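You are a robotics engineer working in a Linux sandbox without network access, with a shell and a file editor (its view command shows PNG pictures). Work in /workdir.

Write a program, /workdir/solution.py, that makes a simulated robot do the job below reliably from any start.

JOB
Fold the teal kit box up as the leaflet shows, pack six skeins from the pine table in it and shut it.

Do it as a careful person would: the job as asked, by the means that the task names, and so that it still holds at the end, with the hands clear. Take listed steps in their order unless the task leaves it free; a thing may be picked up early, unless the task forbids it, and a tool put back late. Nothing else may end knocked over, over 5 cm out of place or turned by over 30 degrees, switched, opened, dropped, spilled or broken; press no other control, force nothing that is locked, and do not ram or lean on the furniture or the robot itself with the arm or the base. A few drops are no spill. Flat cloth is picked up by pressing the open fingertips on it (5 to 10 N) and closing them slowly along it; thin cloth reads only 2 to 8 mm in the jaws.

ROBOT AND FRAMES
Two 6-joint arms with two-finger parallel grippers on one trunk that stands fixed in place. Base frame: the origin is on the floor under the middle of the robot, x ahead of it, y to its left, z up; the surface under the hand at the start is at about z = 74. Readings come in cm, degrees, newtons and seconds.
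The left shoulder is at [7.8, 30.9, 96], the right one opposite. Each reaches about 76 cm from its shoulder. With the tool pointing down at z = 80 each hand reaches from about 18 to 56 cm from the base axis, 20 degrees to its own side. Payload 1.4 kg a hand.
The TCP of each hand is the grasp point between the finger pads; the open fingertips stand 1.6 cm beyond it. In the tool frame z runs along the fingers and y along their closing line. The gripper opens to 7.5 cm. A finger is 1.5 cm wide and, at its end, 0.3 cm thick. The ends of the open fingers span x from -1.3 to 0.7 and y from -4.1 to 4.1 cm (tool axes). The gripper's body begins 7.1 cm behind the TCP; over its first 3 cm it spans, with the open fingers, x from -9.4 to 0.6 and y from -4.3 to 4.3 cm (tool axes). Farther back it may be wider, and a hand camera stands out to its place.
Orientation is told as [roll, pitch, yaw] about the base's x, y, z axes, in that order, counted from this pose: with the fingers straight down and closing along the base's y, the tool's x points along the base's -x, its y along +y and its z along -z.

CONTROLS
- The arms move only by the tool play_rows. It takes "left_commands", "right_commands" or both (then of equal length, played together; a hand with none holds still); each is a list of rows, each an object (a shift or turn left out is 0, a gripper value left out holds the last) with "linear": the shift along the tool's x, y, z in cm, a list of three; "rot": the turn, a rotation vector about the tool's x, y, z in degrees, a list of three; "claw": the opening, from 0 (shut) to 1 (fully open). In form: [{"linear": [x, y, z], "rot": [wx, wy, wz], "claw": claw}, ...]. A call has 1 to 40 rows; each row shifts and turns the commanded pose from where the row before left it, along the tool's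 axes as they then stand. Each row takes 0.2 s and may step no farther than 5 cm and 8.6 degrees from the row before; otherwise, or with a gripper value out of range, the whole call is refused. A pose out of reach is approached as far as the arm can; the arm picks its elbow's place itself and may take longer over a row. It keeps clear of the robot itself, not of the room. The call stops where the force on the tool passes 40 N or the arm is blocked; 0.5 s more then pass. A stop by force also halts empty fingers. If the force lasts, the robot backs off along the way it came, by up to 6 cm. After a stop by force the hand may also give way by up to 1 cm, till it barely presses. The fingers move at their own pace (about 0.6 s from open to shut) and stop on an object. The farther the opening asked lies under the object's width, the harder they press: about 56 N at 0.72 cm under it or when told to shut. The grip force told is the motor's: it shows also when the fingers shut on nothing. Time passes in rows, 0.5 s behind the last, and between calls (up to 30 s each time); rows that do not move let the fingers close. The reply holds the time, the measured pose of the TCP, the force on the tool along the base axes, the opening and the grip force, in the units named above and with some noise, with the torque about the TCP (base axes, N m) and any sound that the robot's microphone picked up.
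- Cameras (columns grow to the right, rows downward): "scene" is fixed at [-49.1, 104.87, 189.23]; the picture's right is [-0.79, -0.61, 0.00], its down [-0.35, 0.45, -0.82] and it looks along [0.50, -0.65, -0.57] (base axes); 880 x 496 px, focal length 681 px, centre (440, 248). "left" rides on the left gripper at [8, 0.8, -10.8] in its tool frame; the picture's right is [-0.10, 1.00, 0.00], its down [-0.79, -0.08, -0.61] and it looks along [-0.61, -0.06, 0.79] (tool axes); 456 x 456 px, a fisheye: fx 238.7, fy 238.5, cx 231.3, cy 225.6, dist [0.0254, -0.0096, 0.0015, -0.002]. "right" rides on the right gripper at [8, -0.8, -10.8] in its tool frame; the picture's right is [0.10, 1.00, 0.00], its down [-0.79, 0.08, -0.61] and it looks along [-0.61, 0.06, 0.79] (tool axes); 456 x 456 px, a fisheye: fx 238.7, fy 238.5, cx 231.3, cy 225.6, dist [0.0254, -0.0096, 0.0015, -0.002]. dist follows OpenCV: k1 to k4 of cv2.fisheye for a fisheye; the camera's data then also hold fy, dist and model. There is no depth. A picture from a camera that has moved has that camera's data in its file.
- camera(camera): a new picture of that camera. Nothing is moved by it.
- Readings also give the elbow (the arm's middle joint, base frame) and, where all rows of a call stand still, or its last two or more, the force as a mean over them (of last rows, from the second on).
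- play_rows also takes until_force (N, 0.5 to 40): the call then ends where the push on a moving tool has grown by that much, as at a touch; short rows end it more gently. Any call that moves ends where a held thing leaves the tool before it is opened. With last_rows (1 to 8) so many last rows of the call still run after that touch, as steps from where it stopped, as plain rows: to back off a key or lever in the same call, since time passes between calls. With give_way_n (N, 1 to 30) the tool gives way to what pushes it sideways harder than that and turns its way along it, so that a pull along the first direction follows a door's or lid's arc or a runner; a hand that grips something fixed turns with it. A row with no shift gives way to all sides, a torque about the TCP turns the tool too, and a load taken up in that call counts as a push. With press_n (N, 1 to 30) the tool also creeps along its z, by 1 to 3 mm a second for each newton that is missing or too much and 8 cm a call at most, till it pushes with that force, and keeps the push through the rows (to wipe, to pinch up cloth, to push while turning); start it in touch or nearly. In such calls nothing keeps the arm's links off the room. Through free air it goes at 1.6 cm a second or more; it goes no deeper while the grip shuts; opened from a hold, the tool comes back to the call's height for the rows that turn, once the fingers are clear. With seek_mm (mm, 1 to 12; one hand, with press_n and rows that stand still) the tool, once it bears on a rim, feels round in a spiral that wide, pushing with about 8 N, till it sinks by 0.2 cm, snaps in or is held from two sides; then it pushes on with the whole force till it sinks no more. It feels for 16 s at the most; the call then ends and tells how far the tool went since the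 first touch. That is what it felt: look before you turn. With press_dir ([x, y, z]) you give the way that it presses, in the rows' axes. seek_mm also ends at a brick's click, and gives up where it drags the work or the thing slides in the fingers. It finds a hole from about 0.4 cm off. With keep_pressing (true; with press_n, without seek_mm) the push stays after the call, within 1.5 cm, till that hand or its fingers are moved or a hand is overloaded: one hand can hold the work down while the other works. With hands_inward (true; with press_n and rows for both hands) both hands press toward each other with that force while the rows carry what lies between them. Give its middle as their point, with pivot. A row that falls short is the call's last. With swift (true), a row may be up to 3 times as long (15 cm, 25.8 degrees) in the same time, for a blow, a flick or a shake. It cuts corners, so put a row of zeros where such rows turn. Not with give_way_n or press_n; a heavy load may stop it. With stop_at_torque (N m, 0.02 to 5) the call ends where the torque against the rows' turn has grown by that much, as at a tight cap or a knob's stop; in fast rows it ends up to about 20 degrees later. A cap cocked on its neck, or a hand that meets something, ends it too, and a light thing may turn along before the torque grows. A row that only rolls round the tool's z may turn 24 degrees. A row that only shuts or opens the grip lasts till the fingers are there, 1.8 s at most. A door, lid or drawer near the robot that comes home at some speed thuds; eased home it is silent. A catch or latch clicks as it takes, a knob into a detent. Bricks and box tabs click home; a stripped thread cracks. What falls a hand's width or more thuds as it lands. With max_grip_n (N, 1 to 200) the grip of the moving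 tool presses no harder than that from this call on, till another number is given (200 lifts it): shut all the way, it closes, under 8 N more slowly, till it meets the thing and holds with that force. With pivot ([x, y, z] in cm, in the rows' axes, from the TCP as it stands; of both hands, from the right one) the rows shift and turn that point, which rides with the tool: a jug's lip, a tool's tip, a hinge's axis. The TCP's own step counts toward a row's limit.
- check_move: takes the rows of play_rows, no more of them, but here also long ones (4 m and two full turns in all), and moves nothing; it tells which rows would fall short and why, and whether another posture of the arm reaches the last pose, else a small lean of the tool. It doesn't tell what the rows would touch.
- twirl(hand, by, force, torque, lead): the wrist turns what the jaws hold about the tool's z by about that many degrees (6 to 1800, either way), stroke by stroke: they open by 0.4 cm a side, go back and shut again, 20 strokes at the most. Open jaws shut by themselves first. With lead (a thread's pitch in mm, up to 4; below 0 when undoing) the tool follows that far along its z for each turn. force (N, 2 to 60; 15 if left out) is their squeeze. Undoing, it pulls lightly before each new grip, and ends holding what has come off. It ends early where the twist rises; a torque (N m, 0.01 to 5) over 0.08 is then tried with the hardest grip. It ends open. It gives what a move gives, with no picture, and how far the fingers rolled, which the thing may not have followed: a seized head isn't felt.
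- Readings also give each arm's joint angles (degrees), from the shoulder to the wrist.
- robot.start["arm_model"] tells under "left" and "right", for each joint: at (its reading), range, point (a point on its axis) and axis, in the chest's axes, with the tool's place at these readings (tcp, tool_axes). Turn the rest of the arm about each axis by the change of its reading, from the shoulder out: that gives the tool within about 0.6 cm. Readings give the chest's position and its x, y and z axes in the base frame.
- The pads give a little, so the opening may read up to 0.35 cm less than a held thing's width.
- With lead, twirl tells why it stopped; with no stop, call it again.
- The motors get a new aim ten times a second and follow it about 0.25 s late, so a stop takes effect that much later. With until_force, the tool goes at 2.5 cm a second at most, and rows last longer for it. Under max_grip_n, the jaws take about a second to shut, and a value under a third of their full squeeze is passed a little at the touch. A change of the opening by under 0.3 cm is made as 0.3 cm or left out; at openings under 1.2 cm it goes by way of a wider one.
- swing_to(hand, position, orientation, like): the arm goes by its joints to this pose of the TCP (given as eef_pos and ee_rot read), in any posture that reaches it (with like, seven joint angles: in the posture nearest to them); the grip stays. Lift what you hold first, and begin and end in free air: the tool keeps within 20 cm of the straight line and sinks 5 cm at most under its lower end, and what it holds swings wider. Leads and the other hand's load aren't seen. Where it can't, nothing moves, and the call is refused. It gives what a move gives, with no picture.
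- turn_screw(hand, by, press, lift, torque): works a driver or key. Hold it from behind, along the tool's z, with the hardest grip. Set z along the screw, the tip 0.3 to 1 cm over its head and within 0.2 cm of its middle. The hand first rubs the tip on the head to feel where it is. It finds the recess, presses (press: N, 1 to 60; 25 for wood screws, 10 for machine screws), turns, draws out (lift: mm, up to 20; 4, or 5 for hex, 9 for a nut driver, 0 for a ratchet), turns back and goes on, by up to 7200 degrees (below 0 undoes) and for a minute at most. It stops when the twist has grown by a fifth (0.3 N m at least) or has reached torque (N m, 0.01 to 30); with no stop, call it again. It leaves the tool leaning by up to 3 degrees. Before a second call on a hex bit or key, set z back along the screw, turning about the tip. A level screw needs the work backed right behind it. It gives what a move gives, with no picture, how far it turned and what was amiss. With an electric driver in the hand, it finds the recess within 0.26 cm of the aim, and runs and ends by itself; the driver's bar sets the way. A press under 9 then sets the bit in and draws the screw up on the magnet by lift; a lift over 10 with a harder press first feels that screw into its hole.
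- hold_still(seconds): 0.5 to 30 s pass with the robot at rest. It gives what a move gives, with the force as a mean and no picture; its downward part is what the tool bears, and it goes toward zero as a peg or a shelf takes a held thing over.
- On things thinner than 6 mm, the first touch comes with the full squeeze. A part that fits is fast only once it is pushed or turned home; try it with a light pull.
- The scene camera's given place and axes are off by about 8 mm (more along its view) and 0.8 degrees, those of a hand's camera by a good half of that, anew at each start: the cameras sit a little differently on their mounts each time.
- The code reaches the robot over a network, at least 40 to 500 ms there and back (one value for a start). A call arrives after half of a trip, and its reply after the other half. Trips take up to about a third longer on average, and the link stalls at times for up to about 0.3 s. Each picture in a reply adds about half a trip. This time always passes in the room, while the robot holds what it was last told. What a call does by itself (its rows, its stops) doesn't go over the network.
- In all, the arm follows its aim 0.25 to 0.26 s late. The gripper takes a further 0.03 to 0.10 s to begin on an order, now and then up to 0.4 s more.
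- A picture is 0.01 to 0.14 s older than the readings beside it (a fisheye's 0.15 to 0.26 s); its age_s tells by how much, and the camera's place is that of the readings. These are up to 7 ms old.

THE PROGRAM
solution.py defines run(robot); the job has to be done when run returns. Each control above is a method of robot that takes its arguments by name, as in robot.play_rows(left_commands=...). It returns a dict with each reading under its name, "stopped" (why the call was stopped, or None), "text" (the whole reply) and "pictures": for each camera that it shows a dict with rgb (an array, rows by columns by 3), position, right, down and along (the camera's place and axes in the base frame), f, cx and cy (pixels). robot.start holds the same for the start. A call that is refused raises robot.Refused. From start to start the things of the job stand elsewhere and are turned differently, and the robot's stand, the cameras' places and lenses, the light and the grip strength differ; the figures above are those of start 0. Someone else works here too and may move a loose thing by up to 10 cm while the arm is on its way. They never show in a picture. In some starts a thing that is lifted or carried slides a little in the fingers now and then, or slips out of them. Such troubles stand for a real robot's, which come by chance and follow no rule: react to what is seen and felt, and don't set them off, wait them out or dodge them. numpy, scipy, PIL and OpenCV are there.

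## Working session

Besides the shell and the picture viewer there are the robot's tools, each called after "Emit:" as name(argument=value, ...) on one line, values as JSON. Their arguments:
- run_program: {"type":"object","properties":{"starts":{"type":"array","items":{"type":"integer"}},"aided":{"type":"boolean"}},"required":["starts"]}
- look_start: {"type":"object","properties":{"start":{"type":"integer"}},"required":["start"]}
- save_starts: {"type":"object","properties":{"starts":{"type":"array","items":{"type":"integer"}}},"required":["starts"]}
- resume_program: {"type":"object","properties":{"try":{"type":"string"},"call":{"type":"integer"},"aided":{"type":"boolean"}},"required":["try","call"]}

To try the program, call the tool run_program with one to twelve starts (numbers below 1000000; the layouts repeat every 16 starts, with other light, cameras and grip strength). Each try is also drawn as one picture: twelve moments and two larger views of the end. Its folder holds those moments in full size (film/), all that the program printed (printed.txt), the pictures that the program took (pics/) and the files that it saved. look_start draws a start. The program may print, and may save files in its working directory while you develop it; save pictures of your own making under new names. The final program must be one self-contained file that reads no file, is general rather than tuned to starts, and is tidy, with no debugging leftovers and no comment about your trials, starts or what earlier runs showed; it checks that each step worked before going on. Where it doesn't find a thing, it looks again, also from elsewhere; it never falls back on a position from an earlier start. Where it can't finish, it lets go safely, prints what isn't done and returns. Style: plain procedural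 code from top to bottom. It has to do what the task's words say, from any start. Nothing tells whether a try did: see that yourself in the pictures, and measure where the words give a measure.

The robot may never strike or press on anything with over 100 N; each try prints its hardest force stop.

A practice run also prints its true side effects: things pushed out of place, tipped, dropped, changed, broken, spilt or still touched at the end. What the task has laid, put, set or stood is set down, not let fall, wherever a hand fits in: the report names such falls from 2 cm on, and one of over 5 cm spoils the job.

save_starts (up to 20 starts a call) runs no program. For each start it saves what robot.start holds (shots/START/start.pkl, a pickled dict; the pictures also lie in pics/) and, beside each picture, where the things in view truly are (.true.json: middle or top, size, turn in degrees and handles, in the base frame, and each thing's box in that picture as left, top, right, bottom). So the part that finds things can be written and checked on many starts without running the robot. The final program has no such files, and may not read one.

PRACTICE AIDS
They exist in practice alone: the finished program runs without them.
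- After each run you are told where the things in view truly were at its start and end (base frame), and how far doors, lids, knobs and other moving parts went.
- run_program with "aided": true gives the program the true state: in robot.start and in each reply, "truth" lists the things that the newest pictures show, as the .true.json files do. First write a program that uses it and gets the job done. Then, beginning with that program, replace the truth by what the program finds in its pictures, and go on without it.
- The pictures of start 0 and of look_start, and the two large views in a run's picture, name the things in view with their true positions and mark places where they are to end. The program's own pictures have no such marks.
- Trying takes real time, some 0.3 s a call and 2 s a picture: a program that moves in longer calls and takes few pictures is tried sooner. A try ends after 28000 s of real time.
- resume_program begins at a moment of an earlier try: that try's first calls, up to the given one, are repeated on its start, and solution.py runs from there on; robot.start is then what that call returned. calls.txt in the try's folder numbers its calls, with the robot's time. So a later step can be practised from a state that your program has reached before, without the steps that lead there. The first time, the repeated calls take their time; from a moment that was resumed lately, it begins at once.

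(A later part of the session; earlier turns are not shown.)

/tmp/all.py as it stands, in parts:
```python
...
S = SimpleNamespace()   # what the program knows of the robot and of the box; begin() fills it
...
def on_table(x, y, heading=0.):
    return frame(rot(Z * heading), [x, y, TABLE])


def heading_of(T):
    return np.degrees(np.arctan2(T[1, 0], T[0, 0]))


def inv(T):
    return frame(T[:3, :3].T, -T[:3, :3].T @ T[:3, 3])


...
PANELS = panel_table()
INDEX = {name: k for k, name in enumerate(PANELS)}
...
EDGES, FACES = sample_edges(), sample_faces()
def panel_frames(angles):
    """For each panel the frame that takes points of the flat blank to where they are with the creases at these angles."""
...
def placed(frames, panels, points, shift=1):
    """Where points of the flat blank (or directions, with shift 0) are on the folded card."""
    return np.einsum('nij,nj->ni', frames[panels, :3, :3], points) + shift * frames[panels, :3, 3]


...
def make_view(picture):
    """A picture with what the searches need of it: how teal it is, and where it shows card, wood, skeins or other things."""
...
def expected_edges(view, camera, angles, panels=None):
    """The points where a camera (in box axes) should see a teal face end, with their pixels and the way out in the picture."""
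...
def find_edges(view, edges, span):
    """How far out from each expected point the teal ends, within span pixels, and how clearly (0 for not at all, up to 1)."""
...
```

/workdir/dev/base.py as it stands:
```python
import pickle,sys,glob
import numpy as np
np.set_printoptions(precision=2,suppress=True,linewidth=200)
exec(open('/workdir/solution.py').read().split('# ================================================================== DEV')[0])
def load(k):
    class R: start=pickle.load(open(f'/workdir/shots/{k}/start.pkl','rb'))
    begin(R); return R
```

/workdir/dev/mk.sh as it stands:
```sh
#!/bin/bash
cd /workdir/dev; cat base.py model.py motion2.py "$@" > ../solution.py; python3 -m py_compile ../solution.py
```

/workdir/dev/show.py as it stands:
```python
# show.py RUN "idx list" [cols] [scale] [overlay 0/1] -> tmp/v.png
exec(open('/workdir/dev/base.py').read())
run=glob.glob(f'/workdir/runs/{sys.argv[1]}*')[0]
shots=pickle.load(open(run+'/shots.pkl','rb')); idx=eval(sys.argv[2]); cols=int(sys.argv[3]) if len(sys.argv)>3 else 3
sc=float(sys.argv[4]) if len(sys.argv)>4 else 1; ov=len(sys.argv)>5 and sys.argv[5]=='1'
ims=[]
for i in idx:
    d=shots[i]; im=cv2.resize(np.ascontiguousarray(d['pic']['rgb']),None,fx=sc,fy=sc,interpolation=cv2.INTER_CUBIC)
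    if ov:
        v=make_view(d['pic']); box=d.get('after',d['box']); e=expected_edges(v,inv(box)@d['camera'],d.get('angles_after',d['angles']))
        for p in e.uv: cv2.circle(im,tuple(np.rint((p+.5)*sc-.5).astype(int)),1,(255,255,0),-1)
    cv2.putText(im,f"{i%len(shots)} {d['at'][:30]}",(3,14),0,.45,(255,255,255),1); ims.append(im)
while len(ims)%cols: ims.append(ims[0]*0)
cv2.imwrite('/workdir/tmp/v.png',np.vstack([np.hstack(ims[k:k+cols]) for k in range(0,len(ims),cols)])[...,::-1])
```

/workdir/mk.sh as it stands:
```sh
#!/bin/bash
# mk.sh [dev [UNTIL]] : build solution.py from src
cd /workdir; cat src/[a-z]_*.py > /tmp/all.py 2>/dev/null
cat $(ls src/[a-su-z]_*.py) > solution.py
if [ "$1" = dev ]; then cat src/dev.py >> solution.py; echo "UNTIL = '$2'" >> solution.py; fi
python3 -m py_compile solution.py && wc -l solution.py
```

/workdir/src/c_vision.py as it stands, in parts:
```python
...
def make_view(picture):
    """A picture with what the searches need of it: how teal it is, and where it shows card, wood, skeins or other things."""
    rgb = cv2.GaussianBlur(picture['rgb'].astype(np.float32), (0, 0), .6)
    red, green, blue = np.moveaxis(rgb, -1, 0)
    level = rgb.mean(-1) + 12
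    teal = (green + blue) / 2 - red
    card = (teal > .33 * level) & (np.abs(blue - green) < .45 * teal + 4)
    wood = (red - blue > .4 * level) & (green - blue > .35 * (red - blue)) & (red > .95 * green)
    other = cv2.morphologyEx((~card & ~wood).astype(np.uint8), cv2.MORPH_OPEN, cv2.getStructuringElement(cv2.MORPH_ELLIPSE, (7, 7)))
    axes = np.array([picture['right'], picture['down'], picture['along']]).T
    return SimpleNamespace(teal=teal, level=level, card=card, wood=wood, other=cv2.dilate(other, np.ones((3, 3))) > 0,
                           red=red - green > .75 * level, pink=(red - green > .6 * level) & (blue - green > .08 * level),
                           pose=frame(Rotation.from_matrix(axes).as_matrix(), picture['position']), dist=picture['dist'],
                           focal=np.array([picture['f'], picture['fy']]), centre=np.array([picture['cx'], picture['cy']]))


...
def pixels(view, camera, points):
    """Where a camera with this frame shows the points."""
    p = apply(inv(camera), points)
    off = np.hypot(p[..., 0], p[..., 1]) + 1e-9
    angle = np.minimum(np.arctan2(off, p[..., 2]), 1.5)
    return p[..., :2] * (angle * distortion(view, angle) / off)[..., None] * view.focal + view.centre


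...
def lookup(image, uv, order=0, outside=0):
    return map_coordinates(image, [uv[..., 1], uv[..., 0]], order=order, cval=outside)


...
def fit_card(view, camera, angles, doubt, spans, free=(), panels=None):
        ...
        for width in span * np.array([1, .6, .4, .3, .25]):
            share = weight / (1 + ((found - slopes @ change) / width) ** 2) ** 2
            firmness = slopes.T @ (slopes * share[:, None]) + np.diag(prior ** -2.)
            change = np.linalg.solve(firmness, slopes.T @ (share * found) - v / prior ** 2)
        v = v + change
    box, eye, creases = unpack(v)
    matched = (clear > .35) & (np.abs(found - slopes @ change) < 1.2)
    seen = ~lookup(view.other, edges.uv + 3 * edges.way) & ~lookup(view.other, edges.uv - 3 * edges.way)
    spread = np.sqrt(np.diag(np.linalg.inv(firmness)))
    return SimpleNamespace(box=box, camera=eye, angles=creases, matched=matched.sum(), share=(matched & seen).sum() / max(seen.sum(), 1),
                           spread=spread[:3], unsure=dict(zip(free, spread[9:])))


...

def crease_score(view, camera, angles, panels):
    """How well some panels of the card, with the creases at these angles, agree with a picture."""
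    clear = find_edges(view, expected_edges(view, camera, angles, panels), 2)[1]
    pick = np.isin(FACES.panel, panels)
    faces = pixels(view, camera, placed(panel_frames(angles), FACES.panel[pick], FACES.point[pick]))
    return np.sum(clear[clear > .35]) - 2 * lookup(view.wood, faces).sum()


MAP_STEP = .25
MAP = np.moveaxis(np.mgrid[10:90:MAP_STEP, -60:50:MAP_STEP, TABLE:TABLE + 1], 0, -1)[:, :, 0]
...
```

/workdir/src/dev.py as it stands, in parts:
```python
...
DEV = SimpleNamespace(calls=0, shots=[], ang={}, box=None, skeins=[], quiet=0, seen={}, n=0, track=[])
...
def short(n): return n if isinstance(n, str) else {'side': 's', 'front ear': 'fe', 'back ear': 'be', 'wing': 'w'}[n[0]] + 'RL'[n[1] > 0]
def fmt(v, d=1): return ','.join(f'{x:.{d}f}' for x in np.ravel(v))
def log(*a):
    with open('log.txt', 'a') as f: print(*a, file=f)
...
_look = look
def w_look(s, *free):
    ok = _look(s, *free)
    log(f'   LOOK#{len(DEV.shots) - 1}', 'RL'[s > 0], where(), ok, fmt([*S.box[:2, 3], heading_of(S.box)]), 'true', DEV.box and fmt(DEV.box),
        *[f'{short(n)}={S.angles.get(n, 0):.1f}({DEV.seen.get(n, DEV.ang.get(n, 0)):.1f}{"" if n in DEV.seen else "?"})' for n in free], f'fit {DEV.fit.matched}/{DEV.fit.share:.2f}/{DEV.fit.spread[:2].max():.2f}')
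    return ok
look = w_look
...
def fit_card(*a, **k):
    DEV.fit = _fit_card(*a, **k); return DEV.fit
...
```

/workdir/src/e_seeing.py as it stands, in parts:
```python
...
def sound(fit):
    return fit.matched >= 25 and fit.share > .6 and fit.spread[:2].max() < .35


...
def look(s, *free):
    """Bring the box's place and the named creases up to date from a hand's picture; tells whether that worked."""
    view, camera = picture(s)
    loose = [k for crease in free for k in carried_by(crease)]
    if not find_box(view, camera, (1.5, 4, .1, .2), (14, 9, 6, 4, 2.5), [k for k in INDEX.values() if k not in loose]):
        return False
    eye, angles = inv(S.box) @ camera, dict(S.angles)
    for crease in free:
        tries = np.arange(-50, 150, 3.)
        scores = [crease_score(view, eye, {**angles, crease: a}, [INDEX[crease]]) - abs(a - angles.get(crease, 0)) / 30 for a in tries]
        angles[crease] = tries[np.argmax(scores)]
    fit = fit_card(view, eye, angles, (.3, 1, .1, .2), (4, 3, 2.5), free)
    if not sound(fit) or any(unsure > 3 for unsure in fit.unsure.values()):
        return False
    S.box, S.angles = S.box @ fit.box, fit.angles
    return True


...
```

```bash
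cd /workdir && tac runs/062_start0/log.txt | sed '/MARK get_ready/q' | tac | grep -v "<home\|rise" | cut -c1-210; echo; tac runs/062_start3/log.txt | sed '/MARK fold_sides/q' | tac | grep -v "<home\|rise" | tail -32 | cut -c1-240
```

```text
MARK get_ready call 86 time 142.5 | 
87 travel:563<hold_floor:933 R 0.14,4.12,10.93 e0.1,0.1,-0.1 F0,-1,-1 o0.0 | 
   LOOK#21 R confirm_place:895<hold_floor True 45.2,-8.3,22.4 true 45.6,-8.0,74.1,23.0,0.0 fit 142/0.86/0.12
89 hold_floor:935<bend_side R 0.11,4.12,4.10 e0.1,0.1,0.1 F0,-0,-0 o0.0 | 
90 hold_floor:936<bend_side R 0.05,4.32,-0.44 e0.0,0.3,-0.3 F-0,-1,-20 o0.0 | 
91 travel:563<bend_side:954 L -0.01,15.48,9.08 e-0.0,-0.0,0.1 F-0,-0,-0 o7.5 | 
   LOOK#22 L confirm_place:895<bend_side True 45.5,-8.1,22.4 true 45.6,-8.0,74.1,23.0,0.0 fit 145/0.86/0.12
93 bend_side:956<work L -0.03,15.51,1.46 e-0.0,0.0,-0.0 F-0,0,1 o7.5 | 
94 bend_side:957<work L -0.30,13.92,-0.15 e-0.3,-0.1,0.3 F0,-9,-2 o7.5 | box 45.7,-8.1,74.1,23.0,0.0 
95 bend_side:958<work L -0.33,13.68,1.32 e-0.3,0.0,-0.1 F1,-9,5 o7.5 | sL=19
96 bend_side:959<work L 0.09,15.50,0.35 e0.1,0.0,-0.1 F-0,0,0 o7.5 | sL=3
97 bend_side:963<work L -0.03,15.54,-0.11 e-0.0,0.0,-0.1 F0,0,1 o7.5 | 
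98 bend_side:964<work L 0.13,13.93,0.01 e0.2,0.6,0.4 F-1,-8,-7 o7.5 | sL=6
99 bend_side:965<work L 0.16,13.33,1.80 e0.2,1.2,-0.9 F-1,-7,-1 o7.5 | sL=28
100 bend_side:970<work L -0.58,9.72,0.07 e-0.5,2.7,-2.3 F-1,-8,-5 o7.5 | sL=53
101 wait:590<bend_side:975 L -0.58,9.70,0.05 e-0.5,2.6,-2.3 F-1,-8,-6 o7.5 R -0.31,4.39,-0.45 e0.0,0.4,-0.4 F-0,-1,-21 o0.0 | 
102 bend_side:977<work L 0.14,12.90,9.28 e0.1,-0.1,0.3 F-0,0,0 o7.5 | box 45.7,-8.2,74.1,23.0,0.0 sL=26
   LIMIT L 39,53,37,86,84,-44 0.9,1.9
106 travel:563<inspect:723 L 1.47,8.91,17.93 e0.9,-1.8,-0.1 F-0,0,4 o7.5 | 
   LOOK#23 L inspect:724<check True 45.7,-8.3,22.5 true 45.7,-8.2,74.2,23.0,0.0 sL=26.1(26.5) feL=1.3(0.0) beL=2.3(0.0) fit 179/0.93/0.14
110 travel:563<hold_floor:933 R -0.24,3.99,11.30 e-0.2,-0.0,0.3 F0,0,1 o0.0 | 
   LOOK#24 R confirm_place:895<hold_floor True 45.3,-8.4,22.5 true 45.7,-8.2,74.2,23.0,0.0 fit 136/0.89/0.12
112 hold_floor:935<bend_side R -0.08,3.81,4.17 e-0.1,-0.2,0.2 F-0,1,2 o0.0 | 
113 hold_floor:936<bend_side R -0.06,4.19,-0.45 e-0.1,0.2,-0.3 F-0,-0,-20 o0.0 | box 45.7,-8.2,74.1,23.0,0.0 
114 travel:563<bend_side:961 L -0.24,15.63,9.04 e-0.2,0.1,0.0 F0,-0,0 o7.5 | 
115 bend_side:963<work L -0.32,15.63,0.07 e-0.3,0.1,0.1 F0,-0,0 o7.5 | 
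116 bend_side:964<work L 0.08,12.17,0.26 e0.0,-1.0,0.8 F0,-1,-0 o7.5 | sL=29
117 bend_side:965<work L 0.05,11.71,2.48 e0.0,-0.3,-0.0 F-0,-2,2 o7.5 | sL=52
118 bend_side:970<work L 0.02,7.40,2.23 e0.0,0.6,0.1 F-1,-6,-7 o7.5 | sL=137 feL=-5 beL=-5
119 bend_side:974<work L 0.05,7.30,1.89 e0.1,0.9,0.4 F-1,-8,-13 o7.5 | sL=143 feL=-16 beL=-16
120 bend_side:974<work L 0.06,7.19,1.68 e0.1,0.8,0.2 F-1,-9,-15 o7.5 | sL=147 feL=-28 beL=-28
121 bend_side:974<work L 0.06,7.08,1.53 e0.1,0.7,0.1 F-1,-9,-16 o7.5 | sL=151 feL=-41 beL=-41
122 bend_side:974<work L 0.05,6.91,1.13 e0.1,0.5,-0.3 F-1,-8,-16 o7.5 | sL=159 feL=-73 beL=-73
123 wait:590<bend_side:975 L 0.06,6.88,1.10 e0.1,0.5,-0.3 F-1,-8,-16 o7.5 R -0.06,4.25,-0.46 e-0.1,0.2,-0.4 F-0,-0,-20 o0.0 | feL=-76 beL=-76
124 bend_side:977<work L 0.14,13.06,9.00 e0.1,0.1,0.0 F-0,-0,-1 o7.5 | sL=95 feL=-43
   LIMIT L 39,53,37,86,84,-44 0.9,1.9
128 travel:563<inspect:723 L 1.90,8.79,18.14 e1.0,-2.1,0.1 F0,-0,-1 o7.5 | 
   LOOK#25 L inspect:724<check True 45.7,-8.4,22.4 true 45.7,-8.2,74.2,23.0,0.0 sL=93.3(95.1) feL=-42.3(-42.9) beL=-41.4(-42.9) fit 238/0.95/0.13
132 travel:563<slide:905 L 0.82,9.73,10.10 e-0.2,0.0,0.1 F0,0,-0 o5.0 | 
   LOOK#26 L confirm_place:895<slide True 45.8,-8.2,22.3 true 45.7,-8.2,74.2,23.0,0.0 fit 135/0.79/0.12
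134 slide:907<work L 0.92,9.76,2.55 e-0.1,0.1,0.2 F-0,0,1 o5.0 | 
135 slide:908<work L 0.87,9.86,2.21 e-0.1,0.2,-0.2 F0,0,1 o0.8 | box 45.7,-8.1,74.2,23.0,0.0 sL=93
136 grip:582<slide:909 L 0.89,9.87,2.21 e-0.1,0.2,-0.2 F0,0,1 o0.2 | box 45.7,-8.1,74.1,23.0,0.0 sL=91
137 slide:910<work L 0.74,14.80,2.30 e-0.1,0.1,-0.1 F-0,0,2 o0.2 | box 40.1,-3.9,74.3,1.0,1.0 sL=90
141 travel:563<inspect:723 L -0.03,8.18,18.14 e-0.0,0.2,0.1 F-0,-0,1 o7.5 | 
   LOOK#27 L inspect:724<check True 39.9,-3.9,0.5 true 40.1,-3.9,74.2,1.0,0.0 fit 162/0.77/0.14
145 travel:563<hold_floor:933 L -0.05,3.91,11.01 e-0.1,-0.1,0.0 F0,0,0 o3.0 | 
   LOOK#28 L confirm_place:895<hold_floor True 39.8,-3.9,0.5 true 40.1,-3.9,74.2,1.0,0.0 fit 100/0.73/0.12
147 hold_floor:935<bend_side L -0.08,3.90,4.21 e-0.1,-0.1,0.2 F0,-1,-1 o0.0 | 
148 hold_floor:936<bend_side L -0.41,4.52,-0.19 e-0.4,0.5,-0.1 F-1,0,-21 o0.0 | box 40.1,-3.9,74.1,1.0,0.0 
149 travel:563<bend_side:954 R 0.11,15.51,8.82 e0.1,0.0,-0.2 F-0,-0,1 o7.5 | 
   LOOK#29 R confirm_place:895<bend_side True 39.8,-4.0,0.6 true 40.1,-3.9,74.1,1.0,0.0 fit 129/0.84/0.12
151 bend_side:956<work R 0.01,15.61,1.36 e0.0,0.1,-0.1 F-0,-0,1 o7.5 | 
152 bend_side:957<work R -0.41,14.01,-0.25 e-0.4,-0.0,0.2 F0,-9,-1 o7.5 | 
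153 bend_side:958<work R -0.44,13.62,1.65 e-0.4,-0.0,0.2 F1,-10,2 o7.5 | sR=25
154 bend_side:959<work R -0.28,15.85,0.41 e-0.3,0.3,-0.1 F0,-0,0 o7.5 | sR=9
155 bend_side:963<work R -0.02,15.70,-0.02 e-0.0,0.2,-0.0 F0,-1,-1 o7.5 | 
156 bend_side:964<work R -0.03,13.57,-0.14 e-0.0,0.3,0.3 F-0,-6,-4 o7.5 | sR=12
157 bend_side:965<work R -0.04,12.00,2.56 e-0.0,-0.0,0.0 F-0,-4,1 o7.5 | sR=50
158 bend_side:970<work R -0.02,7.01,2.21 e-0.0,0.2,0.1 F-0,-6,-7 o7.5 | sR=138 beR=-6 feR=-6
159 bend_side:974<work R -0.02,6.83,1.93 e0.0,0.5,0.5 F0,-7,-12 o7.5 | sR=143 beR=-17 feR=-17
160 bend_side:974<work R -0.05,6.70,1.73 e-0.0,0.3,0.3 F0,-8,-14 o7.5 | sR=147 beR=-28 feR=-28
161 bend_side:974<work R -0.03,6.63,1.57 e0.0,0.3,0.2 F-0,-9,-15 o7.5 | sR=150 beR=-39 feR=-39
162 bend_side:974<work R -0.05,6.41,1.13 e-0.0,0.0,-0.3 F-0,-8,-15 o7.5 | sR=159 feR=-70 beR=-70
163 wait:590<bend_side:975 L -0.32,4.66,-0.19 e-0.4,0.5,-0.1 F-1,-0,-22 o0.0 R -0.05,6.32,1.08 e-0.0,-0.0,-0.3 F-0,-8,-14 o7.5 | sR=160 feR=-76 beR=-76
164 bend_side:977<work R 0.05,13.04,9.06 e0.0,0.0,0.1 F-0,0,0 o7.5 | sR=95 feR=-43
168 travel:563<inspect:723 R -0.15,8.03,18.17 e-0.1,0.0,0.2 F-0,0,1 o7.5 | 
   LOOK#30 R inspect:724<check True 40.0,-4.0,0.6 true 40.1,-3.9,74.2,1.0,0.0 sR=92.9(95.1) feR=-42.5(-42.8) beR=-41.0(-42.9) fit 199/0.88/0.13
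MARK fold_sides call 171 time 315.7 | sL=90 feL=-43 beL=-43 sR=95 beR=-43 feR=-43
172 travel:563<hold_floor:933 R 4.26,3.99,11.16 e-0.2,-0.0,0.2 F-0,1,1 o0.0 | 
   LOOK#31 R confirm_place:895<hold_floor True 39.9,-4.0,0.5 true 40.1,-3.9,74.2,1.0,0.0 fit 117/0.69/0.11
174 hold_floor:935<bend_front_ear R 4.28,3.97,3.89 e-0.2,-0.0,-0.1 F-0,1,1 o0.0 | 
175 hold_floor:936<bend_front_ear R 4.01,4.40,-0.29 e-0.5,0.4,-0.2 F-0,0,-13 o0.0 | box 40.1,-3.9,74.1,1.0,0.0 
176 travel:563<bend_front_ear:1023 L -8.42,13.70,8.94 e-0.1,0.0,-0.0 F-0,-0,1 o7.5 | 
177 bend_front_ear:1024<work L -8.73,13.79,2.76 e-0.4,0.1,0.2 F1,1,-3 o7.5 | feL=-37 sL=85
178 bend_front_ear:1025<work L -10.25,8.81,2.57 e0.1,0.2,0.1 F-0,-0,-0 o4.2 | feL=17 sL=90
179 twist_ear:1006<bend_front_ear L -9.14,7.77,2.44 e-0.1,0.1,-0.1 F0,-0,-1 o1.9 | feL=28
180 grip:582<twist_ear:1007 L -9.10,7.57,2.43 e-0.1,-0.1,-0.1 F0,0,-0 o0.2 | feL=40 sR=94
181 twist_ear:1008<bend_front_ear L -3.77,8.15,2.40 e-0.0,-0.0,-0.1 F0,0,-0 o0.2 | feL=150
182 wait:590<twist_ear:1009 L -3.76,8.17,2.38 e-0.0,-0.0,-0.1 F0,0,-0 o0.2 R 3.99,4.35,-0.29 e-0.5,0.3,-0.2 F-0,-0,-13 o0.0 | 
183 twist_ear:1010<bend_front_ear L -6.70,6.47,2.37 e-0.1,-0.1,-0.1 F0,0,2 o0.2 | feL=89
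188 travel:563<inspect:723 L -0.21,8.13,18.21 e-0.3,0.1,0.2 F-0,-0,1 o7.5 | 
   LOOK#32 L inspect:724<check True 39.9,-3.9,0.7 true 40.1,-3.9,74.2,1.0,0.0 feL=91.6(88.9) fit 185/0.84/0.14
192 travel:563<hold_floor:933 L 4.18,3.97,11.10 e-0.3,-0.0,0.1 F-0,1,2 o0.0 | 
   LOOK#33 L confirm_place:895<hold_floor True 39.9,-4.0,0.9 true 40.1,-3.9,74.2,1.0,0.0 fit 125/0.86/0.12
194 hold_floor:935<bend_front_ear L 4.52,3.95,4.19 e0.0,-0.1,0.2 F-0,-0,-0 o0.0 | 
195 hold_floor:936<bend_front_ear L 4.08,4.44,-0.07 e-0.4,0.4,0.0 F-1,-0,-14 o0.0 | box 40.1,-3.9,74.1,1.0,0.0 
196 travel:563<bend_front_ear:1023 R -8.53,13.83,8.96 e-0.2,0.1,-0.0 F0,-0,1 o7.5 | 
197 bend_front_ear:1024<work R -8.58,13.96,2.51 e-0.2,0.2,-0.0 F0,-0,1 o7.5 | feR=-39 sR=90
198 bend_front_ear:1025<work R -10.55,8.89,2.37 e-0.2,0.3,-0.1 F-1,-0,1 o3.0 | feR=17 sR=94
199 twist_ear:1006<bend_front_ear R -9.33,7.86,2.42 e-0.3,0.2,-0.1 F0,0,-1 o0.6 | feR=32 sR=91
200 grip:582<twist_ear:1007 R -9.11,7.57,2.49 e-0.1,-0.1,-0.0 F0,0,-0 o0.2 | feR=40 sR=90
201 twist_ear:1008<bend_front_ear R -3.88,8.12,2.40 e-0.1,-0.1,-0.1 F0,0,2 o0.2 | feR=151 sR=89
202 wait:590<twist_ear:1009 L 4.03,4.33,-0.07 e-0.5,0.3,0.0 F-1,-0,-15 o0.0 R -3.86,8.12,2.37 e-0.1,-0.1,-0.1 F0,0,2 o0.2 | 
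203 twist_ear:1010<bend_front_ear R -6.66,6.44,2.38 e-0.1,-0.1,-0.1 F0,0,1 o0.2 | feR=90
208 travel:563<inspect:723 R -0.46,8.31,18.04 e-0.3,0.3,0.0 F-0,-0,3 o7.5 | 
   LOOK#34 R inspect:724<check True 39.8,-4.0,0.7 true 40.1,-4.0,74.2,1.0,0.0 feR=93.0(89.0) fit 133/0.64/0.14
MARK fold_front_ears call 211 time 409.1 | sL=90 feL=89 beL=-43 sR=89 beR=-43 feR=90
FINISHED

211 twist_ear:1010<bend_front_ear R -6.75,6.73,2.47 e-0.1,0.2,-0.0 F-0,-0,2 o0.0 | 
216 travel:563<inspect:723 R -0.08,8.27,18.12 e-0.0,0.3,0.1 F-0,-0,2 o7.5 | 
   LOOK#34 R inspect:724<check True 40.1,0.0,0.2 true 40.2,0.0,74.2,0.0,0.0 feR=-2.4(-43.3) fit 127/0.71/0.14
220 travel:563<hold_floor:933 L 4.26,3.84,11.03 e-0.2,-0.2,0.0 F-0,1,2 o0.0 | 
   LOOK#35 L confirm_place:895<hold_floor False 40.1,0.0,0.2 true 40.2,0.0,74.2,0.0,0.0 fit 96/0.60/0.13
222 hold_floor:935<bend_front_ear L 4.41,3.91,4.12 e-0.1,-0.1,0.1 F0,-0,-0 o0.0 | 
223 hold_floor:936<bend_front_ear L 4.05,4.25,-0.18 e-0.4,0.3,-0.1 F-0,-0,-13 o0.0 | box 40.2,0.0,74.1,0.0,0.0 
224 travel:563<bend_front_ear:1023 R -10.41,11.84,8.84 e0.1,0.2,-0.2 F-0,-1,1 o7.5 | 
225 bend_front_ear:1024<work R -10.49,11.73,2.51 e-0.0,0.1,0.0 F-0,0,-0 o7.5 | 
226 bend_front_ear:1025<work R -10.32,8.73,2.65 e0.1,0.2,0.1 F0,-0,-1 o3.1 | 
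227 twist_ear:1006<bend_front_ear R -8.94,7.82,2.51 e0.1,0.1,0.0 F0,-0,-1 o0.7 | 
228 grip:582<twist_ear:1007 R -8.92,7.79,2.52 e0.1,0.1,0.0 F0,0,-1 o0.0 | 
229 twist_ear:1008<bend_front_ear R -3.59,8.32,2.50 e0.2,0.1,0.0 F-0,-0,-0 o0.0 | 
230 wait:590<twist_ear:1009 L 4.04,4.24,-0.19 e-0.5,0.2,-0.1 F-0,-0,-14 o0.0 R -3.67,8.40,2.43 e0.1,0.2,-0.1 F-0,-0,-0 o0.0 | 
231 twist_ear:1010<bend_front_ear R -6.61,6.79,2.42 e-0.0,0.2,-0.1 F-0,-0,2 o0.0 | 
236 travel:563<inspect:723 R -0.00,8.16,17.81 e0.0,0.2,-0.2 F-0,-0,1 o7.5 | 
   LOOK#36 R inspect:724<check True 40.1,-0.0,0.2 true 40.2,-0.1,74.2,0.0,0.0 feR=-2.1(-43.3) fit 125/0.72/0.14
240 travel:563<hold_floor:933 L 4.41,3.98,11.06 e-0.1,-0.0,0.1 F0,0,1 o0.0 | 
   LOOK#37 L confirm_place:895<hold_floor False 40.1,-0.0,0.2 true 40.2,-0.1,74.2,0.0,0.0 fit 92/0.58/0.13
242 hold_floor:935<bend_front_ear L 4.41,3.91,4.06 e-0.1,-0.1,0.1 F0,-0,-0 o0.0 | 
243 hold_floor:936<bend_front_ear L 4.12,4.36,-0.22 e-0.4,0.4,-0.1 F-1,-0,-14 o0.0 | box 40.2,-0.1,74.1,0.0,0.0 
244 travel:563<bend_front_ear:1023 R -10.45,11.87,8.89 e0.0,0.3,-0.1 F-0,-1,1 o7.5 | 
245 bend_front_ear:1024<work R -10.54,11.81,2.38 e-0.1,0.2,-0.1 F-0,-0,1 o7.5 | 
246 bend_front_ear:1025<work R -10.41,8.66,2.56 e-0.0,0.1,0.1 F-0,0,-1 o3.0 | 
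247 twist_ear:1006<bend_front_ear R -9.02,7.77,2.49 e-0.0,0.1,-0.0 F0,0,-2 o0.5 | 
248 grip:582<twist_ear:1007 R -8.96,7.76,2.49 e0.0,0.1,-0.0 F0,0,-1 o0.0 | 
249 twist_ear:1008<bend_front_ear R -3.64,8.36,2.47 e0.1,0.2,-0.0 F-0,-0,-0 o0.0 | 
250 wait:590<twist_ear:1009 L 4.12,4.34,-0.22 e-0.4,0.3,-0.1 F-1,-0,-14 o0.0 R -3.63,8.38,2.46 e0.1,0.2,-0.0 F-0,-0,-0 o0.0 | 
251 twist_ear:1010<bend_front_ear R -6.53,6.62,2.50 e0.1,0.1,-0.0 F-0,-0,0 o0.0 | 
256 travel:563<inspect:723 R 0.00,8.13,17.96 e0.0,0.1,-0.0 F-0,-0,0 o7.5 | 
   LOOK#38 R inspect:724<check True 40.1,-0.2,0.2 true 40.2,-0.2,74.2,0.0,0.0 feR=-2.3(-43.3) fit 124/0.71/0.14
GAVE UP GiveUp('the right front ear is not folded in')
```

```bash
cd /workdir && python3 - <<'E'
p='src/dev.py'; t=open(p).read()
t=t.replace("    ok = _look(s, *free)\n","    ok = _look(s, *free); DEV.shots[-1].update(after=S.box, angles_after=dict(S.angles), free=free)\n")
open(p,'w').write(t)
p='dev/show.py'; t=open(p).read()
t=t.replace("e=expected_edges(v,inv(box)@d['camera'],d.get('angles_after',d['angles']))","e=expected_edges(v,inv(box)@d['camera'],d['ang'] if sys.argv[5]=='2' else d.get('angles_after',d['angles']))").replace("sys.argv[5]=='1'","sys.argv[5]!='0'")
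open(p,'w').write(t)
E
grep LOOK runs/062_start3/log.txt | cut -c1-200; python3 dev/show.py 062_start3 "[29,34]" 2 1.7 2
```

```text
   LOOK#21 L confirm_place:895<hold_floor True 39.5,-1.7,-19.0 true 39.6,-1.9,74.1,-20.0,0.0 fit 137/0.90/0.12
   LOOK#22 R confirm_place:895<bend_side True 39.6,-1.7,-18.9 true 39.6,-1.9,74.1,-20.0,0.0 fit 139/0.82/0.12
   LOOK#23 R inspect:724<check True 39.6,-1.6,-18.8 true 39.6,-1.8,74.2,-19.0,0.0 sR=93.0(95.1) feR=2.1(-43.4) beR=-41.8(-43.4) fit 187/0.88/0.14
   LOOK#24 R confirm_place:895<slide True 39.7,-1.6,-18.9 true 39.6,-1.8,74.2,-19.0,0.0 fit 104/0.78/0.13
   LOOK#25 R inspect:724<check True 40.2,-0.1,-0.5 true 40.3,-0.2,74.2,-1.0,0.0 fit 143/0.82/0.14
   LOOK#26 R confirm_place:895<hold_floor True 40.4,-0.1,-0.2 true 40.3,-0.2,74.2,-1.0,0.0 fit 90/0.69/0.13
   LOOK#27 L confirm_place:895<bend_side True 40.3,-0.1,-0.5 true 40.3,-0.2,74.1,-1.0,0.0 fit 113/0.76/0.12
   LOOK#28 L inspect:724<check True 40.3,-0.1,-0.5 true 40.3,-0.2,74.2,-1.0,0.0 sL=93.7(95.0) feL=-43.8(-43.3) beL=-40.6(-43.3) fit 202/0.88/0.14
   LOOK#29 R confirm_place:895<hold_floor True 40.3,-0.1,-0.6 true 40.3,-0.2,74.2,-1.0,0.0 fit 98/0.72/0.13
   LOOK#30 L inspect:724<check True 40.2,0.0,-0.3 true 40.3,-0.1,74.2,-1.0,0.0 feL=-2.3(88.6) fit 166/0.74/0.14
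   LOOK#31 R confirm_place:895<hold_floor False 40.2,0.0,-0.3 true 40.3,-0.1,74.2,-1.0,0.0 fit 70/0.52/0.16
   LOOK#32 L inspect:724<check True 40.1,0.2,0.2 true 40.2,0.0,74.2,0.0,0.0 feL=91.5(88.4) fit 163/0.73/0.14
   LOOK#33 L confirm_place:895<hold_floor False 40.1,0.2,0.2 true 40.2,0.0,74.2,0.0,0.0 fit 86/0.56/0.14
   LOOK#34 R inspect:724<check True 40.1,0.0,0.2 true 40.2,0.0,74.2,0.0,0.0 feR=-2.4(-43.3) fit 127/0.71/0.14
   LOOK#35 L confirm_place:895<hold_floor False 40.1,0.0,0.2 true 40.2,0.0,74.2,0.0,0.0 fit 96/0.60/0.13
   LOOK#36 R inspect:724<check True 40.1,-0.0,0.2 true 40.2,-0.1,74.2,0.0,0.0 feR=-2.1(-43.3) fit 125/0.72/0.14
   LOOK#37 L confirm_place:895<hold_floor False 40.1,-0.0,0.2 true 40.2,-0.1,74.2,0.0,0.0 fit 92/0.58/0.13
   LOOK#38 R inspect:724<check True 40.1,-0.2,0.2 true 40.2,-0.2,74.2,0.0,0.0 feR=-2.3(-43.3) fit 124/0.71/0.14
```

View /workdir/tmp/v.png

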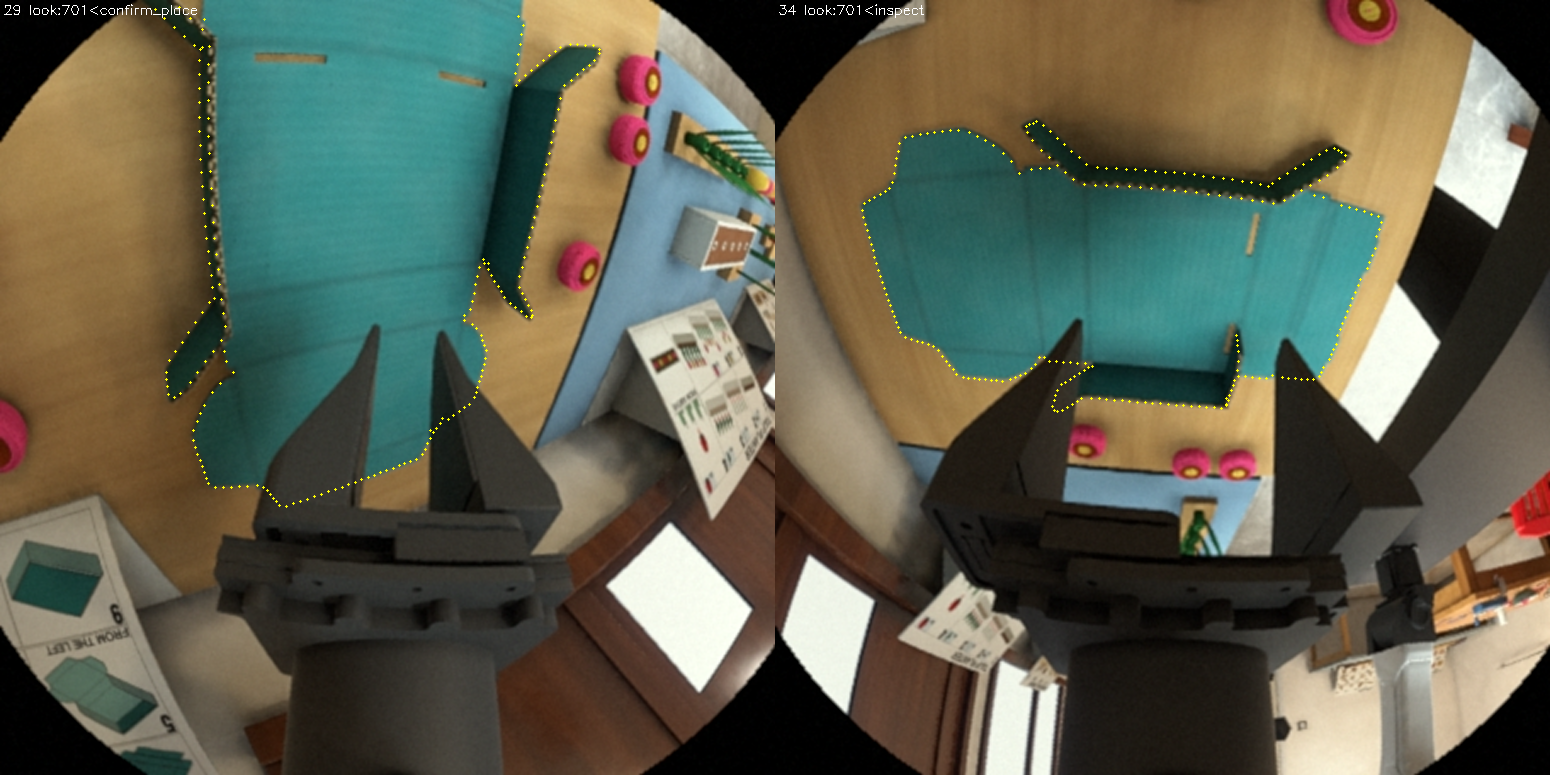

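```bash
cd /workdir && cat > dev/edges.py <<'E'
# edges.py RUN "[idx]" scale : true angles, fitted box; masks and edge quality
exec(open('/workdir/dev/base.py').read())
shots=pickle.load(open(glob.glob(f'/workdir/runs/{sys.argv[1]}*')[0]+'/shots.pkl','rb')); sc=float(sys.argv[3]); rows=[]
for i in eval(sys.argv[2]):
    d=shots[i]; v=make_view(d['pic']); tb=d['tbox']; box=on_table(tb[0],tb[1],tb[3])
    f=fit_card(v,inv(box)@d['camera'],d['ang'],(1,2,.1,.2),(6,4,2.5)); e=expected_edges(v,f.camera,d['ang']); found,clear=find_edges(v,e,2.5)
    print(i,f.matched,round(f.share,2))
    im=cv2.resize(np.uint8(255*(d['pic']['rgb']/255.)**.6),None,fx=sc,fy=sc,interpolation=cv2.INTER_CUBIC)
    mk=cv2.resize(np.uint8(np.dstack([v.wood*150,v.card*np.clip(60+v.teal*2,0,255),v.other*200])),None,fx=sc,fy=sc,interpolation=0)
    for p,c,o,b in zip(e.uv,clear,found,e.backed): cv2.circle(mk,tuple(np.rint((p+.5)*sc-.5).astype(int)),2,(255,0,0) if c<.35 else (255,255,0) if abs(o)>1.2 else (255,255,255),1 if b else -1)
    lo=np.maximum(e.uv.min(0)-15,0)*sc; hi=(e.uv.max(0)+15)*sc
    rows.append(np.hstack([im,mk])[int(lo[1]):int(hi[1])])
cv2.imwrite('/workdir/tmp/v.png',np.vstack(rows)[...,::-1])
E
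python3 dev/edges.py 062_start3 "[33,34]" 1.7
```

```text
33 130 0.75
34 148 0.87
```

View /workdir/tmp/v.png

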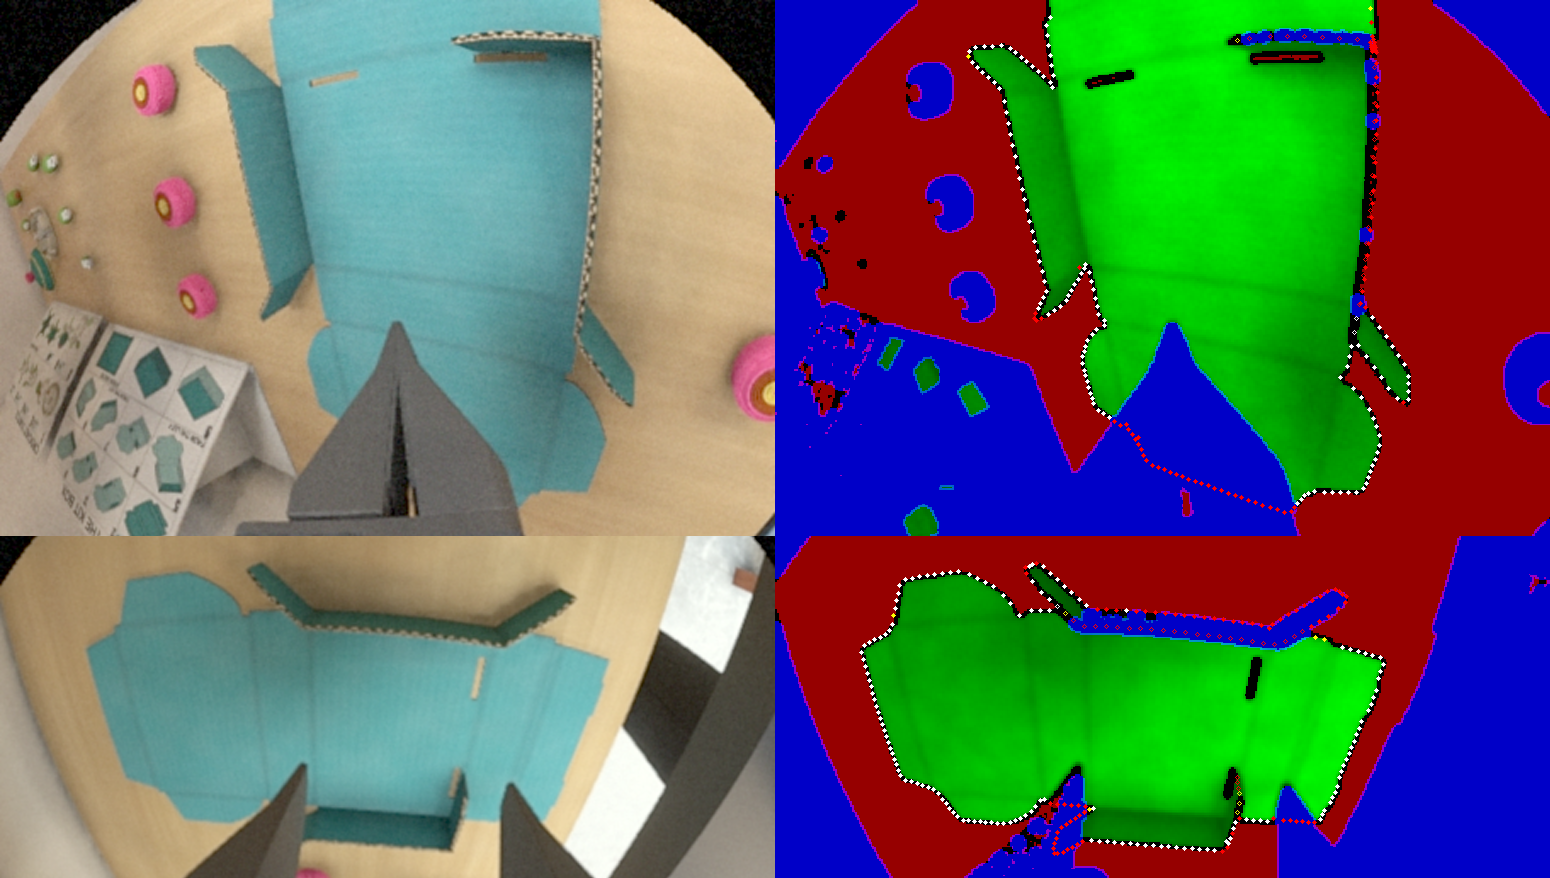

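```bash
cd /workdir && python3 - <<'E'
exec(open('/workdir/dev/base.py').read())
d=pickle.load(open('runs/062_start3/shots.pkl','rb'))[34]
rgb=cv2.GaussianBlur(d['pic']['rgb'].astype(np.float32),(0,0),.6)
print(rgb[104:122:2,240].astype(int).tolist()); print(rgb[88:112:2,326].astype(int).tolist())
E
python3 - <<'E'
p='/workdir/src/c_vision.py'; t=open(p).read()
t=t.replace("card = (teal > .33 * level) & (np.abs(blue - green) < .45 * teal + 4)","card = (teal > .25 * level) & (blue - green < .45 * teal + 4) & (green - blue < .9 * teal + 4)")
t=t.replace("(7, 7)","(11, 11)")
a=t.index("def crease_score"); b=t.index("MAP_STEP =")
t=t[:a]+'''def agreement(view, camera, angles):
    """How well the card, with the creases at these angles, agrees with a picture: by its edges, and by not covering wood."""
    edges = expected_edges(view, camera, angles)
    seen = ~lookup(view.other, edges.uv)
    faces = pixels(view, camera, placed(panel_frames(angles), FACES.panel, FACES.point))
    return np.sum((find_edges(view, edges, 2)[1] - .3)[seen]) - lookup(view.wood, faces).sum()


'''+t[b:]
open(p,'w').write(t)
p='/workdir/src/e_seeing.py'; t=open(p).read()
t=t.replace("""        tries = np.arange(-50, 150, 3.)
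        scores = [crease_score(view, eye, {**angles, crease: a}, [INDEX[crease]]) - abs(a - angles.get(crease, 0)) / 30 for a in tries]
""","""        tries = np.arange(-51, 130, 3.)
        scores = [agreement(view, eye, {**angles, crease: a}) - abs(a - angles.get(crease, 0)) / 60 for a in tries]
""")
open(p,'w').write(t)
E
./mk.sh dev
cat > dev/relook.py <<'E'
# relook.py RUNGLOB... : redo the looks offline
exec(open('/workdir/dev/base.py').read())
import re,time
src=open('/workdir/src/dev.py').read(); exec(src[src.index('NAMES = '):src.index('def log(')])
for g in sys.argv[1:]:
  for run in sorted(glob.glob(f'/workdir/runs/{g}*')):
    shots=pickle.load(open(run+'/shots.pkl','rb')); frees={}
    for l in open(run+'/log.txt'):
        m=re.match(r'\s+LOOK#(\d+)',l)
        if m: frees[int(m.group(1))]=[n for k in re.findall(r' (\w+)=',l) for n in PANELS if short(n)==k]
    for i,free in frees.items():
        d=shots[i]; S.box,S.angles=d['box'],{**d['ang'],**{n:d['angles'].get(n,0) for n in free}}
        if not free and 'all' not in sys.argv: continue
        picture=lambda s:(make_view(d['pic']),d['camera'])
        last=[]; _f=fit_card
        def fit_card(*a,**k): last.append(_f(*a,**k)); return last[-1]
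        t=time.time(); ok=look(d['s'],*free); fit_card=_f; tb=d['tbox']; f=last[-1]
        err=[S.angles.get(n,0)-d['ang'].get(n,0) for n in free]
        print(run[-11:],i,ok,'box',fmt([S.box[0,3]-tb[0],S.box[1,3]-tb[1],heading_of(S.box)-tb[3]]),*[f"{short(n)}={d['ang'].get(n,0):.0f}{e:+.1f}~{f.unsure.get(n,99):.1f}" for n,e in zip(free,err)],f.matched,round(f.share,2),f'{time.time()-t:.1f}s','  <<<<' if not ok or np.abs(err+[0]).max()>4 else '')
E
python3 dev/relook.py 062 all
```

```text
[[17, 33, 22], [17, 35, 24], [21, 38, 26], [37, 41, 27], [76, 85, 69], [64, 103, 95], [51, 106, 102], [50, 107, 104], [54, 111, 107]]
[[18, 30, 18], [18, 35, 23], [20, 39, 26], [20, 39, 26], [20, 39, 25], [30, 44, 27], [50, 51, 29], [139, 121, 82], [183, 155, 103], [184, 154, 96], [184, 153, 97], [176, 146, 91]]
1211 solution.py
/062_start0 21 True box -0.4,-0.3,-0.6 142 0.86 0.1s 
/062_start0 22 True box -0.1,-0.1,-0.5 148 0.87 0.1s 
/062_start0 23 True box -0.0,-0.1,-0.5 sL=26-0.4~0.9 feL=0+1.3~1.1 beL=0+2.2~1.8 184 0.93 1.2s 
/062_start0 24 True box -0.4,-0.2,-0.6 135 0.89 0.1s 
/062_start0 25 True box 0.0,-0.2,-0.6 sL=95-1.8~0.6 feL=-43+0.6~0.9 beL=-43+1.5~0.9 242 0.95 1.2s 
/062_start0 26 True box 0.1,-0.0,-0.7 145 0.81 0.1s 
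/062_start0 27 True box -0.1,-0.1,-0.3 173 0.88 0.1s 
/062_start0 28 True box -0.2,0.1,-0.7 117 0.63 0.1s 
/062_start0 29 True box -0.3,-0.1,-0.4 138 0.9 0.1s 
/062_start0 30 True box -0.1,-0.1,-0.4 sR=95-1.8~0.6 feR=-43+0.6~1.0 beR=-43+2.3~1.0 225 0.98 1.3s 
/062_start0 31 True box -0.1,-0.2,-0.4 181 0.94 0.1s 
/062_start0 32 True box -0.2,-0.1,-0.2 feL=89+3.2~1.7 191 0.94 0.5s 
/062_start0 33 True box -0.1,-0.0,-0.2 138 0.7 0.1s 
/062_start0 34 True box -0.1,0.0,-0.2 feR=89+2.7~1.6 160 0.83 0.4s 
/062_start3 21 True box -0.1,0.2,1.0 134 0.86 0.1s 
/062_start3 22 True box -0.0,0.2,1.1 139 0.8 0.1s 
/062_start3 23 True box -0.0,0.2,0.1 sR=95-2.2~0.6 feR=-43+1.6~1.3 beR=-43+1.7~1.0 207 0.89 1.1s 
/062_start3 24 True box 0.2,0.2,0.1 120 0.71 0.1s 
/062_start3 25 True box -0.1,0.1,0.5 167 0.73 0.1s 
/062_start3 26 True box 0.0,0.1,0.8 104 0.6 0.1s 
/062_start3 27 True box 0.1,0.1,0.5 146 0.88 0.1s 
/062_start3 28 True box 0.0,0.1,0.5 sL=95-1.3~0.6 feL=-43-0.4~0.8 beL=-43+2.6~1.0 238 0.96 1.2s 
/062_start3 29 True box 0.1,0.1,0.3 131 0.72 0.1s 
/062_start3 30 True box 0.0,0.1,0.6 feL=89+3.9~1.6 211 0.94 0.5s 
/062_start3 31 True box 0.1,0.1,0.7 115 0.67 0.1s 
/062_start3 32 True box 0.1,0.2,0.2 feL=88+3.5~1.7 216 0.96 0.5s 
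/062_start3 33 True box 0.1,0.1,0.3 141 0.72 0.1s 
/062_start3 34 True box -0.0,0.0,0.3 feR=-43+41.7~1.1 171 0.75 0.5s   <<<<
/062_start3 35 True box 0.1,0.0,0.3 135 0.68 0.1s 
/062_start3 36 True box -0.0,0.1,0.3 feR=-43+0.1~1.1 169 0.75 0.5s 
/062_start3 37 True box 0.1,0.1,0.2 143 0.66 0.1s 
/062_start3 38 True box -0.0,0.1,0.3 feR=-43+0.2~1.3 175 0.77 0.5s 
```

```bash
cd /workdir && python3 - <<'E'
p='/workdir/src/c_vision.py'; t=open(p).read()
t=t.replace("card = (teal > .25 * level) & (blue - green < .45 * teal + 4) & (green - blue < .9 * teal + 4)","card = (green - red > .27 * level) & (blue - green < .45 * teal + 4) & (blue > red - 2)")
t=t.replace('''    spread = np.sqrt(np.diag(np.linalg.inv(firmness)))
''','''    spread = np.sqrt(np.diag(np.linalg.inv(firmness)))
    faces = face_pixels(view, eye, creases)[slice(None) if panels is None else np.isin(FACES.panel, panels)]
''').replace('''                           spread=spread[:3], unsure''','''                           astray=lookup(view.wood, faces).sum() / max(lookup(view.card, faces).sum(), 1),
                           spread=spread[:3], unsure''')
t=t.replace('''def fit_card(''','''def face_pixels(view, camera, angles):
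    return pixels(view, camera, placed(panel_frames(angles), FACES.panel, FACES.point))


def fit_card(''')
t=t.replace('''    faces = pixels(view, camera, placed(panel_frames(angles), FACES.panel, FACES.point))
    return np.sum((find_edges(view, edges, 2)[1] - .3)[seen]) - lookup(view.wood, faces).sum()''','''    return np.sum((find_edges(view, edges, 2)[1] - .3)[seen]) - lookup(view.wood, face_pixels(view, camera, angles)).sum()''')
open(p,'w').write(t)
p='/workdir/src/e_seeing.py'; t=open(p).read()
t=t.replace("fit.share > .6 and","fit.share > .5 and fit.astray < .05 and")
open(p,'w').write(t)
p='/workdir/src/dev.py'; t=open(p).read()
t=t.replace("{DEV.fit.share:.2f}/","{DEV.fit.share:.2f}/{DEV.fit.astray:.2f}/")
open(p,'w').write(t)
p='/workdir/dev/relook.py'; t=open(p).read()
t=t.replace("round(f.share,2),","round(f.share,2),round(f.astray,3),")
open(p,'w').write(t)
E
./mk.sh dev; python3 dev/relook.py 062_start3 all | tail -13
```

```text
1216 solution.py
/062_start3 26 True box 0.1,0.1,0.8 112 0.65 0.025 0.1s 
/062_start3 27 True box 0.1,0.1,0.5 146 0.88 0.0 0.1s 
/062_start3 28 True box 0.0,0.1,0.5 sL=95-1.3~0.6 feL=-43-0.4~0.8 beL=-43+2.6~1.0 238 0.96 0.0 1.3s 
/062_start3 29 True box 0.1,0.1,0.4 150 0.8 0.0 0.1s 
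/062_start3 30 True box 0.0,0.1,0.6 feL=89+3.8~1.6 213 0.95 0.0 0.5s 
/062_start3 31 True box 0.1,0.1,0.7 137 0.78 0.0 0.1s 
/062_start3 32 True box 0.1,0.2,0.2 feL=88+3.5~1.7 216 0.96 0.0 0.4s 
/062_start3 33 True box 0.1,0.1,0.3 142 0.72 0.008 0.1s 
/062_start3 34 True box -0.0,0.1,0.3 feR=-43-0.1~0.9 191 0.83 0.002 0.5s 
/062_start3 35 True box 0.0,-0.0,0.3 136 0.69 0.024 0.1s 
/062_start3 36 True box -0.0,0.1,0.2 feR=-43-0.1~0.9 186 0.82 0.004 0.5s 
/062_start3 37 True box 0.1,0.1,0.2 144 0.67 0.024 0.1s 
/062_start3 38 True box -0.0,0.1,0.3 feR=-43+0.0~0.9 191 0.84 0.002 0.5s 
```

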